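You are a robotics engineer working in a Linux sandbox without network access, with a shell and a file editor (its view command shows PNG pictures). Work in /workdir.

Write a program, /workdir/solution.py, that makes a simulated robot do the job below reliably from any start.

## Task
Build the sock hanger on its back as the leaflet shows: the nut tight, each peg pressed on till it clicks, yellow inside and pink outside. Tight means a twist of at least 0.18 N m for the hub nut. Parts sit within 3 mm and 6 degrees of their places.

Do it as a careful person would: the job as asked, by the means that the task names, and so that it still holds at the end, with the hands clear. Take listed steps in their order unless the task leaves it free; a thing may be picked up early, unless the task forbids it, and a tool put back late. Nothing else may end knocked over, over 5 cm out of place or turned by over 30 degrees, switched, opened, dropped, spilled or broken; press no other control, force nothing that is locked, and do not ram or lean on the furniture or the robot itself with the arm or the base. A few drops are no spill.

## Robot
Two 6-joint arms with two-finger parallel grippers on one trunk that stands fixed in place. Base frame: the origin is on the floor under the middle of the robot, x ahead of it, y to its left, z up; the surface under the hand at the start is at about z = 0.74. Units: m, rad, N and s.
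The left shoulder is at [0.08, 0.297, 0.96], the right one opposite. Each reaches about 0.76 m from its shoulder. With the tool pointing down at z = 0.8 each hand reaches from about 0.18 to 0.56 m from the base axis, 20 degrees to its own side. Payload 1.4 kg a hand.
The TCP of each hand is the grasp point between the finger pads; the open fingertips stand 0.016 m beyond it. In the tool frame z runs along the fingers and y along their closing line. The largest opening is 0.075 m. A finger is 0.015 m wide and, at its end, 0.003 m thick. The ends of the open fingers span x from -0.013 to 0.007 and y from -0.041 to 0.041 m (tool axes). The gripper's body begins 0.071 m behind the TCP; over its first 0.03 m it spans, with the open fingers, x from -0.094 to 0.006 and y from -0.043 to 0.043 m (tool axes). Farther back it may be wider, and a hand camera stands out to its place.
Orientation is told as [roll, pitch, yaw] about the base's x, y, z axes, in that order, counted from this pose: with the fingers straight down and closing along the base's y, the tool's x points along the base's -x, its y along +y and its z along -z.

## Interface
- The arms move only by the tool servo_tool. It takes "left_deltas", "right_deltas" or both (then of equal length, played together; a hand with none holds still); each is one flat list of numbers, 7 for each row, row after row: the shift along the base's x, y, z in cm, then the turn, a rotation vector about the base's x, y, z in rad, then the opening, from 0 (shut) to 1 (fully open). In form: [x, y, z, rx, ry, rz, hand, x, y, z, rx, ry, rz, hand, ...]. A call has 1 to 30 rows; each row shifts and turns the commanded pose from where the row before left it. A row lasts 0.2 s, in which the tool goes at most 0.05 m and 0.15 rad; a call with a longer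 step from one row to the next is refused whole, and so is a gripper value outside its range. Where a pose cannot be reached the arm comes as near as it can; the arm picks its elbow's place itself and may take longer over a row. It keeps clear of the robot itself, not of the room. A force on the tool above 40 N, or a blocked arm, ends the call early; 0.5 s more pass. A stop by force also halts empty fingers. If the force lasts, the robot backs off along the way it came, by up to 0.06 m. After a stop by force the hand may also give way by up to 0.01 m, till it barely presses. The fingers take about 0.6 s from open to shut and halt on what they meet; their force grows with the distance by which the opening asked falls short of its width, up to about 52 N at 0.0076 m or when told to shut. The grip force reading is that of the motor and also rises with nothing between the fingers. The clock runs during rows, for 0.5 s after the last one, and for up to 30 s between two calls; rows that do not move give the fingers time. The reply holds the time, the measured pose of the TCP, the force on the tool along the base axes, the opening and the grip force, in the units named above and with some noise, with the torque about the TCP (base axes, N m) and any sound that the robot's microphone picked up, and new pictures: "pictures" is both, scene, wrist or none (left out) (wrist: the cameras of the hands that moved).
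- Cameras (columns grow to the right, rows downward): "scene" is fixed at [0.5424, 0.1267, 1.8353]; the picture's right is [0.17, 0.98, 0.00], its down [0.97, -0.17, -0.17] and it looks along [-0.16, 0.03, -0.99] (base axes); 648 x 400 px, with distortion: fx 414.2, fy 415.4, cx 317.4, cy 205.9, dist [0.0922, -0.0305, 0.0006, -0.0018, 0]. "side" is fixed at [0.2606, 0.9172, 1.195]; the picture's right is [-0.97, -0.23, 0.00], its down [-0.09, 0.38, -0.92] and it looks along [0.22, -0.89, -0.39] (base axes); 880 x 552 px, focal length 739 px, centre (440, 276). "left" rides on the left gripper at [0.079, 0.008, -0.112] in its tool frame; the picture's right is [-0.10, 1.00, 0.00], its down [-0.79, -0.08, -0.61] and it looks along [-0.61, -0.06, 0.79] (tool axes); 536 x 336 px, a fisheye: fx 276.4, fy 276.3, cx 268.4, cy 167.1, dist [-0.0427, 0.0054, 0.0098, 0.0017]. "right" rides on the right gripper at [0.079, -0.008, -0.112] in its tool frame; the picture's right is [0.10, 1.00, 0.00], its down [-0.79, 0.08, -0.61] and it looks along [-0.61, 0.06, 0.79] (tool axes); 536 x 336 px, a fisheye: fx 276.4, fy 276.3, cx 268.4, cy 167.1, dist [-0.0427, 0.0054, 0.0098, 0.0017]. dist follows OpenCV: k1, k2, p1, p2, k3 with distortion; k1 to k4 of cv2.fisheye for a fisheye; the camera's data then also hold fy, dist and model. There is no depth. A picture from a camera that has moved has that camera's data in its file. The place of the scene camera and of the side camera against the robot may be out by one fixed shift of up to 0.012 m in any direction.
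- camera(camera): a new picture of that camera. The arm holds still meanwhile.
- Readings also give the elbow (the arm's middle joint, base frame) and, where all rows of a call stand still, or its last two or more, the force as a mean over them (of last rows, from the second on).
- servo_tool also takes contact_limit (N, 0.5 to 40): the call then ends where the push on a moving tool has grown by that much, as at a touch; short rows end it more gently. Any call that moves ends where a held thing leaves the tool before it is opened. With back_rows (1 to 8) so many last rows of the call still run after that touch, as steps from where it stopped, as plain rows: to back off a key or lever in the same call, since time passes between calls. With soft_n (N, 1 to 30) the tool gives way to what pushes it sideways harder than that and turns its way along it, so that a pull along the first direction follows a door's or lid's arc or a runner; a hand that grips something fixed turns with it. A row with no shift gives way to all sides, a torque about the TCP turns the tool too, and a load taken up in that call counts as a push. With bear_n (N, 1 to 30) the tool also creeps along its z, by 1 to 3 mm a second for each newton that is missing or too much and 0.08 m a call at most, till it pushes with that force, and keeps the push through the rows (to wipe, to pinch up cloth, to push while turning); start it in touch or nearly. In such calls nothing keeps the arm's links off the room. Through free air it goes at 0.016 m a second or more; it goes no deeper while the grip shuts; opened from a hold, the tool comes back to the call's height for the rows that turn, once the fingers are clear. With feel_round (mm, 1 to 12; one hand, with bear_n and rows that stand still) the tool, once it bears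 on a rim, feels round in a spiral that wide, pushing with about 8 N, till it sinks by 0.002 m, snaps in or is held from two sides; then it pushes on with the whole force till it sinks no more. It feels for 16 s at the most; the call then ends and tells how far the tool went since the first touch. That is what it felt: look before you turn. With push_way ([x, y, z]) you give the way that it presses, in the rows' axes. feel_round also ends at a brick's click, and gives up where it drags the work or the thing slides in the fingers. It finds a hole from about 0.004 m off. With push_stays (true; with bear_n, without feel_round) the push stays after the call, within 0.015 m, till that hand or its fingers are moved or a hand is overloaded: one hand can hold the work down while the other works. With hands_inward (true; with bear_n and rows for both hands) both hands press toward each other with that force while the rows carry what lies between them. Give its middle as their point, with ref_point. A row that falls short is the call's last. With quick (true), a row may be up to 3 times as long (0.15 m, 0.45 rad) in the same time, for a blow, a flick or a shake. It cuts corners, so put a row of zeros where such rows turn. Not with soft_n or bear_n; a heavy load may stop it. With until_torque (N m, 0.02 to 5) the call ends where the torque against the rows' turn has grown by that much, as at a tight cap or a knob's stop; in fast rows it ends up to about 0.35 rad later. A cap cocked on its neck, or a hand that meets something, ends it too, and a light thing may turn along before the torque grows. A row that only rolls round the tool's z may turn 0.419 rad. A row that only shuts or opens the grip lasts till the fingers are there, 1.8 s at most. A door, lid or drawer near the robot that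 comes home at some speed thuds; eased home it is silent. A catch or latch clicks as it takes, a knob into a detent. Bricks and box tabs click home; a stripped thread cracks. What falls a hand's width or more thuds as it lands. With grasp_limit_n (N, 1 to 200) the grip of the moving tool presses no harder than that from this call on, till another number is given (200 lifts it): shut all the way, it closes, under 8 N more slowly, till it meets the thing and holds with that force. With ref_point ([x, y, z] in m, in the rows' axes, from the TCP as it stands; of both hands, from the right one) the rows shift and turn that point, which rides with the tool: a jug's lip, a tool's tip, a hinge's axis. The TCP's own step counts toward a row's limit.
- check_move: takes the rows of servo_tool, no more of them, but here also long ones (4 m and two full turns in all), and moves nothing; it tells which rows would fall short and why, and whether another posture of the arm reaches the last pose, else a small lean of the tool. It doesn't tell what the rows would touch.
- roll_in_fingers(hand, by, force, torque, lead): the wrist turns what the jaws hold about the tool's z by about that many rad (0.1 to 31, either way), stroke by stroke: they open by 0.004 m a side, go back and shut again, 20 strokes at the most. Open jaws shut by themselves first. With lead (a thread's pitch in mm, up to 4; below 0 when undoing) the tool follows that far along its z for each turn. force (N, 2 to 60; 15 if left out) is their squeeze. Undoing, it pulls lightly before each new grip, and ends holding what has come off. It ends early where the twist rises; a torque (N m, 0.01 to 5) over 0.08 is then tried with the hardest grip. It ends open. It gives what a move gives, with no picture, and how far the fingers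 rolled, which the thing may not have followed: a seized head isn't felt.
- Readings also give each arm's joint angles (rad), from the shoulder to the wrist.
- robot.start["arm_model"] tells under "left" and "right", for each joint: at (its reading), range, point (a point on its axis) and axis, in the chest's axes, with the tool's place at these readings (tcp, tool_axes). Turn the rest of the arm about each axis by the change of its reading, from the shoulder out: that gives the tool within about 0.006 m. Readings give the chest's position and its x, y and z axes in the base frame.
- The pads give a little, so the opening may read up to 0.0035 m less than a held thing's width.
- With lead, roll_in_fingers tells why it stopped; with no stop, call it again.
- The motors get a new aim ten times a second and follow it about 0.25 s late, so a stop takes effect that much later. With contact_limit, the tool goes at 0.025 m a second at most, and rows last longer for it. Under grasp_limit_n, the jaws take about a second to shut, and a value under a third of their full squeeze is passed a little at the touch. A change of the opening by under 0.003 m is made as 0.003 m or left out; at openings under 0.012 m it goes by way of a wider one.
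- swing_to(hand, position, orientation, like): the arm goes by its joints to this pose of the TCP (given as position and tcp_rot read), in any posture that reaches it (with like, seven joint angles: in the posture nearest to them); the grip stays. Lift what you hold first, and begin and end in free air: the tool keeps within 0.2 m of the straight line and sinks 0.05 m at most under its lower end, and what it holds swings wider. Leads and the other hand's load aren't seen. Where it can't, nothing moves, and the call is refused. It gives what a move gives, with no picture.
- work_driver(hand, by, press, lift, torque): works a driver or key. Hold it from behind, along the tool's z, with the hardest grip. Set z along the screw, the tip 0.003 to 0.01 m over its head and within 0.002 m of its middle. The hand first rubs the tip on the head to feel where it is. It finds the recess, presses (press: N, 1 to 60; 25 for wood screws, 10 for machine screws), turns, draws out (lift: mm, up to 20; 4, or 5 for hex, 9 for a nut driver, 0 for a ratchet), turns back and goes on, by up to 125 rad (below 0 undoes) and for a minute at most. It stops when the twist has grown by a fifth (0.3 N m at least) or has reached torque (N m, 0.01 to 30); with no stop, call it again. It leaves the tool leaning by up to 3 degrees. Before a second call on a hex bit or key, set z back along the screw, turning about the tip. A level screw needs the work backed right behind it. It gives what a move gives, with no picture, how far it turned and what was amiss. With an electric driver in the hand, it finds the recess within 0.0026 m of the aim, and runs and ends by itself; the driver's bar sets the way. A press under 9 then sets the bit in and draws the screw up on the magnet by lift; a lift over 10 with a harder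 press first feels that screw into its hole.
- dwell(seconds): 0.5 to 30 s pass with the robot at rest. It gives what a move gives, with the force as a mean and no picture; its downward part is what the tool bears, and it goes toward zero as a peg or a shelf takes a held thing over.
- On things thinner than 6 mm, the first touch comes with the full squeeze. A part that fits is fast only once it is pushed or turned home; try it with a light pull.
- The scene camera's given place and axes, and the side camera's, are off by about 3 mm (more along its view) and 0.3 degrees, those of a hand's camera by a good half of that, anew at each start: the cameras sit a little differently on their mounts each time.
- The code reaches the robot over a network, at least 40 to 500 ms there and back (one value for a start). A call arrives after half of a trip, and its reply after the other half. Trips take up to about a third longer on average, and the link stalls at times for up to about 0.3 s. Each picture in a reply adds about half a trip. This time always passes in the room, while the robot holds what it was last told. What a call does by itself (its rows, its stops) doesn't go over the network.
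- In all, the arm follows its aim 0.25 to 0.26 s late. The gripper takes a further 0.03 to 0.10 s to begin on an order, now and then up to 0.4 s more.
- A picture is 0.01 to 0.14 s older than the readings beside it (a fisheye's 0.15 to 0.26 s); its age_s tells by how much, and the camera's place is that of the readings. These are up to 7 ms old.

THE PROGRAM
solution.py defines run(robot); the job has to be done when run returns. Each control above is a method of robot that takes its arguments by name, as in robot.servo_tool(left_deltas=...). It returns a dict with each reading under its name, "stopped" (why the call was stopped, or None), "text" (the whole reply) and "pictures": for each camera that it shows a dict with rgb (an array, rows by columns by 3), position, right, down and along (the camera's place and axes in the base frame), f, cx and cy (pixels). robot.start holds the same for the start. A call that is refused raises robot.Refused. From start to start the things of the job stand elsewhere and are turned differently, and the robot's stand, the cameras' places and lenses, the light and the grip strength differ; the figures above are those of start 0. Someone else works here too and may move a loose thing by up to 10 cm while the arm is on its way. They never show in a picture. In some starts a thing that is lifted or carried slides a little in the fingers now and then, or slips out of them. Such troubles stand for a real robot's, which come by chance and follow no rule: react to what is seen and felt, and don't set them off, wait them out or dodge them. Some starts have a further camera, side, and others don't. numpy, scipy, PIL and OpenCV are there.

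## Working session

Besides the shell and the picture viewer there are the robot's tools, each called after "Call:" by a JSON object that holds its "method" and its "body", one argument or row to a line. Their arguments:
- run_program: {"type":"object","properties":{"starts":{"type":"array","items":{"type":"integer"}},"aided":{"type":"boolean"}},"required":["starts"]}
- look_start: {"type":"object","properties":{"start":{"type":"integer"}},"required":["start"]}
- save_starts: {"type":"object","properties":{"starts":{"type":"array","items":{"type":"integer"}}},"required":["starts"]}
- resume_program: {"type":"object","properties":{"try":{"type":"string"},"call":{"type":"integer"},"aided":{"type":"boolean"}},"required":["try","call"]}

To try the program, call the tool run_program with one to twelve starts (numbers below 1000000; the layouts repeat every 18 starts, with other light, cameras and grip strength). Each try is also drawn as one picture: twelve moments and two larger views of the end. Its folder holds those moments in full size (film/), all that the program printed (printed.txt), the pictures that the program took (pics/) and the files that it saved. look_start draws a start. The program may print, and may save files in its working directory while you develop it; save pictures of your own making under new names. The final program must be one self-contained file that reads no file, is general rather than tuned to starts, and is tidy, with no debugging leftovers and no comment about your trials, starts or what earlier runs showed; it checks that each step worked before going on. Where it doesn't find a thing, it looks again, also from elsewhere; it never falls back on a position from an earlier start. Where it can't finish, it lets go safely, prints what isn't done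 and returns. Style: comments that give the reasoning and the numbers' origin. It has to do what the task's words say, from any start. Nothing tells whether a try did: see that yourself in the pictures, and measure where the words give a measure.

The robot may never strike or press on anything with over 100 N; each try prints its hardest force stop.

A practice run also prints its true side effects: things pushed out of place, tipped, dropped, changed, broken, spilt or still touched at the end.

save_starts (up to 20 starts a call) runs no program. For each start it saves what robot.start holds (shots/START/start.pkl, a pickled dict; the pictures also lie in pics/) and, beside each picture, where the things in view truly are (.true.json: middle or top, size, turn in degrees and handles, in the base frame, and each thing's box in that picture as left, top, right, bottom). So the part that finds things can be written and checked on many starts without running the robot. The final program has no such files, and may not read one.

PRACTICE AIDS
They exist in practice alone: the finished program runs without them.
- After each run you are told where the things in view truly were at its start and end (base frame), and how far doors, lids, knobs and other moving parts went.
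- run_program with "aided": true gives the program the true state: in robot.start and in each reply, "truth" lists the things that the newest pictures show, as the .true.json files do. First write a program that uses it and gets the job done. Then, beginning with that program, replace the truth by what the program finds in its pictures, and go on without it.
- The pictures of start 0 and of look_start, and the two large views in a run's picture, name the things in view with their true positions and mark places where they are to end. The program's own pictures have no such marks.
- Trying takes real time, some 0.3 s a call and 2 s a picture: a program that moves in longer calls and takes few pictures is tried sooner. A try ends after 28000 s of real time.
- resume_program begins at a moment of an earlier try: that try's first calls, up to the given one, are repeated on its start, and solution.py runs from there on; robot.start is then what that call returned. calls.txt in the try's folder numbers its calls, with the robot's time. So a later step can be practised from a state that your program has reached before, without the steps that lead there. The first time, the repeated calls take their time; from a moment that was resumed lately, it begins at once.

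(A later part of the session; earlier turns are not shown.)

```bash
cd /workdir/runs; sed -n 56,112p 036_start160/trace.txt | cut -c1-200; echo; echo ======; sed -n 1,60p 036_start166/trace.txt | cut -c1-230
```

```text
[101 t219]   see right 0.8s ypeg:1.0/0.80 thub:0.9/0.59 warm:0.9/0.85 ppeg:1.0/0.91 thook:0.6/0.66 ypeg:1.0/0.66 warm:0.9/0.87 warm:0.7/0.96 warm:0.1/0.88 ppeg:0.4/0.90 missing 16 []
[104 t223]   see right 1.6s ypeg:0.8/0.79 thub:0.9/0.57 warm:0.7/0.76 ppeg:1.0/0.92 warm:0.8/0.95 thook:0.7/0.68 warm:0.9/0.86 ypeg:0.7/0.62 ppeg:0.1/0.86 missing 16 []
[109 t231]   see right 0.2s warm*:0.4/0.78 thub:0.7/0.72 warm:1.0/0.88 warm:0.2/0.86 ypeg:0.8/0.80 ppeg:0.3/0.84 ppeg:0.6/0.42 missing 16 []
[109 t231]     inhand [-33.15  -0.16  23.64] err None carrier err None REL None
[112 t235]   see right 0.2s warm*:0.4/0.83 thub:0.4/0.59 warm:0.7/0.87 warm:0.2/0.85 warm:0.3/0.96 wdisc:0.3/0.78 missing 16 []
[112 t235]     inhand [-33.21  -0.02  23.74] err None carrier err None REL None
[117 t241] PRESS arm 6 [ 0.27 -0.23 14.8 ]  -> [-0.13 -0.35 14.81] rot [-0.42  0.2  -0.17] depth -5.8 f 8.1 {}
[117 t241]    gauge [-5.25  0.01  6.52] left -0.0
[121 t244]   see right 0.6s warm*:0.4/0.89 thub:0.3/0.61 warm:0.7/0.88 warm:0.2/0.93 warm:0.4/0.87 wdisc:0.3/0.71 missing 16 []
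[121 t244]     inhand [-38.03   0.06  30.23] err None carrier err None REL None
[124 t249] PRESS arm 6 [ 0.55 -0.11 13.29]  -> [-0.11 -0.    8.79] rot [-0.02  0.08  0.  ] depth 0.5 f 6.3 {}
[124 t249]    gauge [ 0.36 -0.   -0.45] left 0.0
[127 t251]   see right 0.2s warm*:0.4/0.90 thub:0.3/0.61 warm:0.7/0.87 warm:0.2/0.81 warm:0.4/0.87 wdisc:0.3/0.73 missing 16 []
[127 t251]     inhand [-37.44   0.11  29.62] err None carrier err None REL None
[131 t257] PRESS arm 6 [ 0.04 -0.03 14.69]  -> [-0.5   0.22  9.4 ] rot [-0.07 -0.07 -0.01] depth -0.2 f 6.8 {}
[131 t257]    gauge [-0.17  0.    0.22] left -0.0
[134 t259]   see right 0.2s warm*:0.4/0.88 thub:0.3/0.61 warm:0.7/0.86 warm:0.2/0.93 warm:0.4/0.86 wdisc:0.3/0.70 missing 16 []
[134 t259]     inhand [-37.55   0.13  29.67] err None carrier err None REL None
[141 t267] PRESS arm 6 [-1.65  0.03 12.83]  -> [-1.6   0.37  8.9 ] rot [ 0.3   0.06 -0.04] depth 0.3 f 6.5 {}
[141 t267]    gauge [ 0.24 -0.   -0.3 ] left 0.0
[144 t269]   see right 0.2s warm*:0.4/0.88 thub:0.4/0.62 warm:0.7/0.87 warm:0.2/0.86 warm:0.3/0.87 wdisc:0.3/0.73 missing 16 []
[144 t269]     inhand [-37.19   0.15  29.15] err None carrier err None REL None
[148 t275] PRESS arm 6 [ 1.61 -0.12 14.24]  -> [1.16 0.31 9.4 ] rot [0.15 0.11 0.04] depth -0.2 f 6.6 {}
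[148 t275]    gauge [-0.15  0.    0.19] left -0.0
[151 t277]   see right 0.7s warm*:0.4/0.90 thub:0.3/0.64 warm:0.7/0.88 warm:0.2/0.91 warm:0.4/0.86 wdisc:0.3/0.67 missing 16 []
[151 t277]     inhand [-37.34   0.19  29.55] err None carrier err None REL None
[154 t282] PRESS arm 6 [ 0.15 -1.75 13.74]  -> [-0.28 -0.9   8.99] rot [ 0.39 -0.12 -0.3 ] depth 0.2 f 6.7 {}
[154 t282]    gauge [ 0.17 -0.   -0.2 ] left 0.0
[157 t285]   see right 0.2s warm*:0.4/0.83 thub:0.4/0.60 warm:0.7/0.85 warm:0.2/0.86 warm:0.4/0.89 wdisc:0.3/0.70 missing 16 []
[157 t285]     inhand [-37.11   0.19  29.2 ] err None carrier err None REL None
[159 t288] PRESS arm 6 [ 0.22  1.09 14.94]  -> [-0.25  0.74  9.52] rot [ 0.13 -0.02  0.12] depth -0.2 f 6.1 {}
[159 t288]    gauge [-0.18  0.    0.23] left -0.0
[162 t291]   see right 0.2s warm*:0.4/0.89 thub:0.4/0.61 warm:0.7/0.87 warm:0.2/0.91 warm:0.4/0.86 wdisc:0.3/0.70 missing 16 []
[162 t291]     inhand [-37.26   0.21  29.44] err None carrier err None REL None
[165 t295] PRESS arm 6 [-1.85 -0.47 13.98]  -> [-2.71  0.11  9.48] rot [ 0.16  0.07 -0.08] depth -0.3 f 6.7 {}
[165 t295]    gauge [-0.22  0.    0.27] left -0.0
[169 t298]   see right 0.2s warm*:0.4/0.88 thub:0.4/0.63 warm:0.7/0.87 warm:0.2/0.92 warm:0.4/0.85 wdisc:0.3/0.67 missing 16 []
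[169 t298]     inhand [-37.44   0.24  29.78] err None carrier err None REL None
[171 t302] PRESS arm 6 [ 2.45  0.01 14.43]  -> [2.64 0.7  9.05] rot [ 0.05 -0.17  0.05] depth 0.2 f 6.4 {}
[171 t302]    gauge [ 0.15 -0.   -0.18] left 0.0
[175 t306]   see right 0.2s warm*:0.4/0.88 thub:0.4/0.55 warm:0.7/0.85 warm:0.2/0.84 warm:0.5/0.84 wdisc:0.4/0.69 missing 16 []
[175 t306]     inhand [-37.14   0.23  29.34] err None carrier err None REL None
[175 t306] MISHAP the white arm does not go on
[176 t307] put_down white arm [ 395.07 -149.67  747.  ] yaw -168 tilt 0
[182 t320]   see right 0.6s ppeg:1.0/0.81 ypeg:1.0/0.65 thook:0.7/0.67 warm:0.7/0.72 thub:0.9/0.57 warm:0.7/0.97 warm:0.9/0.83 ypeg:0.3/0.89 missing 16 []
[182 t320] look_at [0.33 0.01 0.77] 0.3
[184 t323]   see right 0.7s thub:0.9/0.82 warm:1.0/0.92 warm:0.8/0.85 warm:0.8/0.84 warm:1.0/0.83 ypeg:1.0/0.90 ppeg:1.0/0.90 ppeg:1.0/0.85 missing 16 []
[184 t323] look_at [ 0.33 -0.16  0.76] 0.21
[186 t327]   see right 0.6s warm:1.0/0.95 ypeg:1.0/0.83 warm:0.8/0.86 ppeg:1.0/0.85 thook:0.8/0.63 ppeg:1.0/0.78 thub:0.1/0.93 missing 16 []
[186 t327] take white arm right cost 1.0 at [ 269.33 -177.38  747.  ] yaw 13 tilt 0 lean 0 w 13 to [313.53  26.02 746.97] yaw 135 tilt 0
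[188 t331]   see right 0.2s ypeg:1.0/0.71 warm:1.0/0.92 ppeg:1.0/0.91 ppeg:0.3/0.87 ypeg:1.0/0.71 thook:0.3/0.70 warm:0.3/0.71 thub:0.7/0.60 warm:0.4/0.80 missing 16 []
[191 t335]   see right 1.8s ypeg:1.0/0.58 warm:0.9/0.86 ppeg:1.0/0.81 ppeg:0.8/0.88 ypeg:1.0/0.68 thook:0.1/0.44 warm:0.2/0.67 thub:0.7/0.59 warm:0.2/0.64 missing 16 []
[196 t344]   see right 0.2s warm*:0.4/0.94 warm:0.8/0.95 warm:0.9/0.83 wdisc:1.0/0.83 ppeg:1.0/0.90 thub:0.4/0.64 missing 16 []
[196 t344]     inhand [34.69 -0.48 18.89] err None carrier err None REL None
[199 t348]   see right 0.4s warm*:0.4/0.83 warm:0.9/0.92 warm:0.5/0.81 thub:0.5/0.62 ppeg:1.0/0.78 ypeg:0.6/0.34 wdisc:0.4/0.75 missing 16 []
[199 t348]     inhand [34.57 -0.64 18.86] err None carrier err None REL None
[201 t352] PRESS arm 6 [-0.23  0.04 13.32]  -> [-1.24 -0.35 -0.38] rot [-0.03  0.1   0.15] depth 9.9 f 4.4 {}

======
[3 t7] look_at [0.44 0.3  0.75] 0.31
[5 t11]   see left 15.2s warm:0.8/0.43 warm:1.0/0.96 ppeg:1.0/0.89 ypeg:1.0/0.88 ppeg:0.9/0.75 ypeg:1.0/0.82 rnut:1.0/0.84 missing 7 [('hub', 'teal'), ('arm', 'white'), ('hook', 'teal')]
[5 t11] look_at [0.62 0.33 0.75] 0.31
[7 t19]   see left 3.4s ppeg:0.8/0.83 ypeg:0.9/0.90 warm:0.2/0.95 wdisc:1.0/0.87 missing 8 [('hub', 'teal'), ('arm', 'white'), ('hook', 'teal')]
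[7 t19] look_at [0.62 0.1  0.75] 0.31
[9 t26]   see left 17.1s wdisc:1.0/0.88 warm:0.1/0.97 thub:1.0/0.69 missing 9 [('arm', 'white'), ('hook', 'teal'), ('peg', 'yellow')]
[9 t26] look_at [0.41 0.1  0.75] 0.31
[11 t33]   see left 2.7s warm:1.0/0.71 warm:0.8/0.90 ypeg:1.0/0.84 ppeg:1.0/0.91 ppeg:1.0/0.88 missing 9 [('arm', 'white'), ('hook', 'teal'), ('peg', 'yellow')]
[11 t33] look_at [ 0.44 -0.3   0.75] 0.31
[14 t44]   see right 21.0s warm:1.0/0.93 warm:1.0/0.91 ppeg:1.0/0.92 ypeg:1.0/0.90 ppeg:0.9/0.65 ypeg:1.0/0.85 missing 15 [('hook', 'teal')]
[14 t44] look_at [ 0.62 -0.33  0.75] 0.31
[16 t51]   see right 22.5s ppeg:0.8/0.51 ypeg:0.9/0.89 warm:0.7/0.97 thub:0.8/0.72 warm:0.1/0.86 thook:1.0/0.70 missing 16 []
[16 t51] look_at [ 0.62 -0.1   0.75] 0.31
[18 t59]   see right 16.3s thub:1.0/0.66 warm:0.6/0.93 thook:0.4/0.81 missing 16 []
[18 t59] look_at [ 0.41 -0.1   0.75] 0.31
[20 t68]   see right 5.0s warm:0.8/0.94 warm:1.0/0.65 ypeg:1.0/0.88 warm:1.0/0.91 thub:1.0/0.78 ppeg:1.0/0.91 ppeg:1.0/0.93 missing 16 []
[20 t68] look_at [ 0.57 -0.06  0.77] 0.21
[22 t75]   see right 10.7s thub:1.0/0.66 warm:0.8/0.88 ppeg:0.7/0.90 thook:1.0/0.64 warm:0.4/0.84 warm:0.2/0.90 missing 16 []
[22 t75] take teal hub right cost 1.0 at [569.89 -59.46 747.01] yaw -29 tilt 0 lean 34 w 16 to [503.08 101.18 747.  ] yaw -0 tilt 0
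[24 t80]   see right 6.2s thub:1.0/0.65 warm:0.7/0.95 thook:0.9/0.69 warm:0.4/0.81 missing 16 []
[28 t88]   see right 2.5s warm:0.8/0.90 thub:0.9/0.69 thook:0.7/0.74 warm:0.3/0.77 warm:0.1/0.82 missing 16 []
[31 t93] put_down teal hub [503.08 101.18 747.  ] yaw -0 tilt 0
[38 t106]   see right 2.1s thub:1.0/0.62 warm:0.8/0.67 warm:1.0/0.75 ypeg:1.0/0.89 ppeg:0.1/0.95 ppeg:0.9/0.61 ypeg:0.3/0.81 missing 16 []
[38 t106] take white arm left cost 0.9 at [416.55 176.94 746.98] yaw -0 tilt 0 lean 9 w 13 to [484.85  81.83 747.  ] yaw -136 tilt 0
[41 t120]   see left 1.6s warm:1.0/0.96 ypeg:1.0/0.85 thub:0.8/0.67 ppeg:1.0/0.82 ppeg:0.6/0.75 ypeg:0.8/0.92 warm:1.0/0.87 rnut:1.0/0.74 warm:0.1/0.66 missing 16 []
[44 t126]   see left 1.5s warm:1.0/0.96 ypeg:1.0/0.79 thub:0.6/0.63 ppeg:0.9/0.79 ppeg:0.7/0.78 ypeg:0.6/0.94 warm:0.8/0.91 warm:0.1/0.62 rnut:0.2/0.78 missing 16 []
[50 t140]   see left 1.6s warm*:0.5/0.93 warm:1.0/0.73 warm:0.9/0.85 warm:0.7/0.80 ppeg:1.0/0.86 thub:0.4/0.54 thook:0.6/0.68 missing 16 []
[50 t140]     inhand [50.08  0.3  12.53] err None carrier err None REL None
[53 t145]   see left 0.8s warm*:0.5/0.97 warm:1.0/0.75 warm:0.3/0.81 ppeg:1.0/0.84 ypeg:0.6/0.86 thub:0.4/0.55 warm:0.7/0.80 thook:0.2/0.88 missing 16 []
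[53 t145]     inhand [50.07  0.32 12.46] err None carrier err None REL None
[56 t150] PRESS arm 6 [ 0.11  0.03 12.46]  -> [-0.06  0.36 -0.99] rot [ 0.17 -0.07  0.05] depth 10.6 f 4.2 {}
[57 t153] PRESS arm 6 [-0.06  0.36 -0.99]  -> [ 0.4   0.51 -0.89] rot [ 0.18 -0.07  0.05] depth 9.9 f 8.2 {}
[61 t158]   see left 0.2s warm:1.0/0.84 warm:1.0/0.73 warm:0.8/0.84 warm:0.4/0.75 ppeg:1.0/0.88 ypeg:0.7/0.88 thub:0.4/0.61 thook:0.5/0.72 missing 16 []
[61 t158] take white arm left cost 5.6 at [367.6  222.87 746.33] yaw -84 tilt 92 lean 90 w 16 to [344.35 289.63 746.35] yaw 95 tilt 90
[63 t165]   see left 0.2s warm:0.7/0.93 thub:0.9/0.68 warm:0.6/0.85 missing 16 []
[66 t170]   see left 0.9s warm:0.7/0.93 thub:0.9/0.66 warm:0.3/0.91 missing 16 []
[68 t173] MISHAP the fingers shut to 0 mm on the white arm
[70 t176] look_at [0.5  0.1  0.77] 0.3
[73 t182]   see left 0.2s thub:0.9/0.70 warm:0.8/0.95 ypeg:1.0/0.86 ppeg:1.0/0.92 ppeg:1.0/0.92 warm:1.0/0.92 ypeg:0.9/0.95 rnut:1.0/0.84 missing 16 []
[73 t182] look_at [0.36 0.16 0.75] 0.21
[75 t186]   see left 1.2s warm:1.0/0.71 warm:0.7/0.93 thub:0.7/0.66 ypeg:0.5/0.94 ppeg:1.0/0.92 ypeg:0.5/0.86 rnut:1.0/0.78 missing 16 []
[75 t186] take white arm left cost 3.9 at [370.54 224.54 766.27] yaw -85 tilt 91 lean 90 w 16 to [365.24 -25.17 746.35] yaw -92 tilt 90
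[77 t194]   see left 0.3s warm:1.0/0.70 thub:0.9/0.67 warm:0.7/0.76 missing 16 []
[81 t199]   see left 2.0s warm:1.0/0.84 thub:1.0/0.69 warm:0.4/0.62 missing 16 []
[81 t199] take white arm left cost 5.8 at [381.01 221.58 744.43] yaw -90 tilt 88 lean 90 w 16 to [344.08 289.51 746.35] yaw 95 tilt 90
[84 t212]   see left 0.2s warm:0.9/0.84 thub:0.8/0.73 wdisc:1.0/0.90 warm:0.2/0.76 missing 16 []
[88 t217]   see left 0.3s warm:0.9/0.85 thub:0.7/0.70 wdisc:1.0/0.89 warm:0.1/0.73 missing 16 []
[91 t222] put_down white arm [344.08 289.51 746.35] yaw 95 tilt 90
[97 t239]   see left 0.7s warm:0.9/0.91 ppeg:1.0/0.78 ypeg:0.6/0.95 ypeg:1.0/0.82 ppeg:1.0/0.87 rnut:0.9/0.83 wdisc:0.2/0.77 missing 16 []
[97 t239] take white arm left cost 4.3 at [346.45 290.43 746.35] yaw 96 tilt 90 lean 90 w 16 to [432.96 -76.81 756.18] yaw -15 tilt 30
[99 t249]   see left 0.2s ypeg:1.0/0.88 warm:0.9/0.88 ppeg:1.0/0.94 ypeg:0.9/0.93 rnut:1.0/0.71 ppeg:0.2/0.82 missing 16 []
[102 t253]   see left 0.3s warm:1.0/0.85 ppeg:1.0/0.89 ypeg:0.7/0.80 ypeg:0.7/0.80 rnut:1.0/0.73 missing 16 []
[105 t258] put_down white arm [432.96 -76.81 756.18] yaw -15 tilt 30
[112 t275]   see left 0.3s warm:0.5/0.88 warm:1.0/0.69 warm:0.8/0.80 ypeg:1.0/0.77 thook:1.0/0.85 ppeg:1.0/0.87 ppeg:1.0/0.81 warm:0.5/0.76 thub:0.1/0.45 missing 16 []
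[112 t275] take white arm left cost 1.7 at [434.36 -76.6  746.99] yaw -16 tilt 0 lean 26 w 13 to [522.79  81.19 746.97] yaw -45 tilt 0
[114 t281]   see left 0.9s warm:1.0/0.95 warm:0.8/0.89 warm:1.0/0.90 ypeg:1.0/0.91 ppeg:0.8/0.91 thub:0.7/0.62 thook:0.2/0.66 ppeg:1.0/0.93 ypeg:1.0/0.80 warm:0.5/0.99 missing 16 []
[118 t287]   see left 0.9s warm:1.0/0.94 warm:0.7/0.99 warm:1.0/0.88 warm:0.6/0.80 ypeg:1.0/0.89 ppeg:0.8/0.92 thook:0.3/0.80 ppeg:1.0/0.91 ypeg:1.0/0.84 thub:0.5/0.65 missing 16 []
[123 t295]   see left 0.7s warm:1.0/0.85 warm*:0.5/0.69 thub:0.5/0.62 warm:0.8/0.80 warm:0.9/0.85 missing 16 []
[123 t295]     inhand [31.87  0.53  4.21] err None carrier err None REL None
[126 t300]   see left 0.2s thub:0.5/0.61 warm:0.9/0.80 warm*:0.5/0.83 warm:0.7/0.76 warm:0.9/0.82 missing 16 []
```

```bash
cd /workdir/dev; cat t_ov.py; cat rec.py; ls ../runs/036_start160 ../runs/036_start160/ov | head -40
```

```text
import sys,cv2,numpy as np
run=sys.argv[1]; x0,y0,x1,y1=map(int,sys.argv[2].split(',')); cols=int(sys.argv[3]); ims=[]
for n in sys.argv[4:]:
    im=cv2.imread(f'/workdir/runs/{run}/ov/{int(n):04d}.jpg')[2*y0:2*y1,2*x0:2*x1]
    im=cv2.resize(im,None,fx=1500/cols/im.shape[1],fy=1500/cols/im.shape[1],interpolation=cv2.INTER_CUBIC); cv2.putText(im,n,(5,20),0,0.7,(0,0,255),2); ims.append(im)
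ims+=[ims[0]*0]*(-len(ims)%cols)
cv2.imwrite('/workdir/v/m1.png',np.vstack([np.hstack(ims[i:i+cols]) for i in range(0,len(ims),cols)]))

import pickle, time, traceback, os
np.set_printoptions(precision=2, suppress=True, linewidth=170)
class Stop(Exception): pass
class Rec:
    """Dev: records all calls."""
    def __init__(s, robot):
        s.robot, s.start, s.Refused, s.log, s.base = robot, robot.start, robot.Refused, [], 0
        s.log.append(('start', {}, s.pack(robot.start))); s.last = robot.start
    def pack(s, r):
        r = dict(r); r['pictures'] = {k: dict(v, rgb=cv2.imencode('.png', v['rgb'])[1].tobytes()) for k, v in r.get('pictures', {}).items()}
        return r
    def __getattr__(s, name):
        def call(**kw):
            r = getattr(s.robot, name)(**kw); s.log.append((name, kw, s.pack(r))); s.last = r if 't' in r else s.last; return r
        return call
    def n(s): return s.base + len(s.log) - 1
    def save(s): pickle.dump(s.log, open('log.pkl', 'wb'))
class _P(pickle.Pickler):
    def persistent_id(s, o):
        if isinstance(o, Rec): return ('robot',)
        if isinstance(o, Solid): return ('solid', [k for k, v in SOLIDS.items() if v is o][0])
        if isinstance(o, type) and globals().get(o.__name__) is o and o.__module__ == Rec.__module__: return ('class', o.__name__)
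class _U(pickle.Unpickler):
    def persistent_load(s, p): return s.robot if p[0] == 'robot' else SOLIDS[p[1]] if p[0] == 'solid' else globals()[p[1]]
def snapshot(robot, obj):
    os.makedirs('snap', exist_ok=True)
    with open(f'snap/{robot.n()}.pkl', 'wb') as f: _P(f).dump((robot.last['t'], obj))
def restore(robot, path):
    u = _U(open(path, 'rb')); u.robot = robot; t, obj = u.load()
    if robot is not None:
        robot.base = int(os.path.basename(path)[:-4])
        if abs(t - robot.start['t']) > 0.01: print('SNAPSHOT TIME', t, robot.start['t'])
    return obj
def overlay(w, view, hand, scale=2, parts=None):
    im = cv2.resize((255 * (view.rgb / 255) ** 0.8).astype(np.uint8), None, fx=scale, fy=scale, interpolation=cv2.INTER_CUBIC)
    for p in parts or w.known():
        e = Edges(view, p.solid, p.where(), w.blockers(view, hand, p.where(), p))
        for px, ol in zip(e.pixels, e.outline):
            cv2.circle(im, tuple(int(v) for v in ((px + 0.5) * scale - 0.5) * 16), 8, (255, 0, 0) if ol else (255, 120, 0), -1, cv2.LINE_AA, 4)
    return im
def instrument(robot):
    os.makedirs('ov', exist_ok=True)
    trace = open('trace.txt', 'w', buffering=1)
    def say(*a): print(f'[{robot.n()} t{robot.last["t"]:.0f}]', *a, file=trace)
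    see = World.see
    def see2(w, view, hand):
        t0 = time.time(); fits = see(w, view, hand)
        cv2.imwrite(f'ov/{robot.n():04d}.jpg', overlay(w, view, hand)[..., ::-1])
        say('  see', hand.name, f'{time.time() - t0:.1f}s', ' '.join(f'{p.colour[0]}{p.kind}{"*" if p.carrier is hand else ""}:{f.seen:.1f}/{f.support:.2f}' for p, f in fits.items() if f.seen > 0), 'missing', len(w.known()), w.missing()[:3])
        return fits
    World.see = see2
    def wrapm(cls, name, desc):
        f = getattr(cls, name)
        def g(s, *a, **k):
            say(name, desc(s, *a, **k)); return f(s, *a, **k)
        setattr(cls, name, g)
    def pp(T): return f'{T[:3, 3] / MM} yaw {heading(T) / DEG:.0f} tilt {tilt(T) / DEG:.0f}'
    wrapm(Worker, 'take', lambda s, p: f'{p.part} {p.hand.name} cost {p.cost:.1f} at {pp(p.part.where())} lean {180 - tilt(p.grip) / DEG:.0f} w {p.width / MM:.0f} to {pp(p.target)}')
    wrapm(Worker, 'put_down', lambda s, T: f'{s.plan.part} {pp(T)}')
    wrapm(Worker, 'look_at', lambda s, spot, d, *a, **k: f'{spot} {d}')
    def truth(p):
        ts = robot.last.get('truth', []); ts = ts['things'] if isinstance(ts, dict) else ts
        c = [t for t in ts if p.kind == [k for k in ('nut', 'peg', 'arm', 'hub', 'hook', 'disc') if k in t['name']][0]]
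        t = min(c, key=lambda t: np.linalg.norm(t['centre'] - p.middle()), default=None)
        return t if t and np.linalg.norm(t['centre'] - p.middle()) < 0.04 else None
    def err(p):
        t = truth(p)
        if t is None: return None
        dy = wrap((t['yaw'] + (90 if p.kind == 'hub' else 0)) * DEG - heading(p.where()))
        if p.kind == 'peg': dy = wrap(2 * dy) / 2
        return np.r_[(t['centre'] - p.middle()) / MM, 0 if p.kind in ('disc', 'nut') else dy / DEG, t['tilt'] - tilt(p.where()) / DEG]
    ctx = {}
    def rel():
        part, carrier, seat = ctx['m']; d = inverse(carrier.where() @ seat) @ part.where()
        return f'{d[:3, 3] / MM} rot {rotvec(d[:3, :3]) / DEG}'
    init = Mounting.__init__
    def init2(s, job, *a): ctx['m'] = a; init(s, job, *a)
    Mounting.__init__ = init2
    lal = Worker.look_at_load
    def lal2(s, part):
        try: return lal(s, part)
        finally:
            if part.T is not None:
                a, b = err(part), err(ctx['m'][1]) if 'm' in ctx and ctx['m'][0] is part else None
                say('    inhand', part.T[:3, 3] / MM, 'err', a, 'carrier err', b, 'REL', None if a is None or b is None else (ctx['m'][1].where() @ ctx['m'][2])[:3, :3].T @ (a - b)[:3])
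    Worker.look_at_load = lal2
    press = Mounting.press
    def press2(s, force, *a, **o):
        ctx['m'] = s.part, s.carrier, s.seat; before = rel().split('rot')[0]
        t0 = robot.last['t']; press(s, force, *a, **o); r = robot.last
        say('PRESS', s.part.kind, force, before, '->', rel(), f'depth {s.depth() / MM:.1f} f {s.hand.force[2]:.1f}', extra(r))
    Mounting.press = press2
    rop = Mounting.rest_on_pin
    def rop2(s):
        a = s.part.T[:3, 3] / MM; rop(s); say('   gauge', s.part.T[:3, 3] / MM - a, f'left {s.depth() / MM:.1f}')
    Mounting.rest_on_pin = rop2
    regain = World._regain
    def regain2(w, view, hand):
        a = w.hub.T; regain(w, view, hand)
        if a is not w.hub.T: say('REGAIN', pp(a), '->', pp(w.hub.T))
    World._regain = regain2
    say.err, say.pp, say.rel, say.ctx = err, pp, rel, ctx
    return say
def extra(r): return {k[-22:]: (r[k][20:110] if k == 'stopped' else r[k]) for k in r if not k.startswith(('left_', 'right_', 'chest', 'text', 'pic', 'truth')) and k != 't' and r[k] is not None and 'allow a turn' not in k}
../runs/036_start160:
calls.txt
film
film.png
log.pkl
ov
pics
printed.txt
snap
solution.py
trace.txt

../runs/036_start160/ov:
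0005.jpg
0007.jpg
0009.jpg
0011.jpg
0014.jpg
0016.jpg
0018.jpg
0020.jpg
0022.jpg
0025.jpg
0028.jpg
0037.jpg
0039.jpg
0041.jpg
0044.jpg
0049.jpg
0052.jpg
0060.jpg
0063.jpg
0067.jpg
0072.jpg
0075.jpg
0085.jpg
0087.jpg
0091.jpg
0095.jpg
0097.jpg
```

```bash
cd /workdir/dev; python t_ov.py 036_start160 120,40,420,300 3 109 112 121 127 175 182; cp ../v/m1.png ../v/m2.png; python t_ov.py 036_start166 0,0,536,336 2 11 63 66 73 75 77
```

```text
(no output)
```

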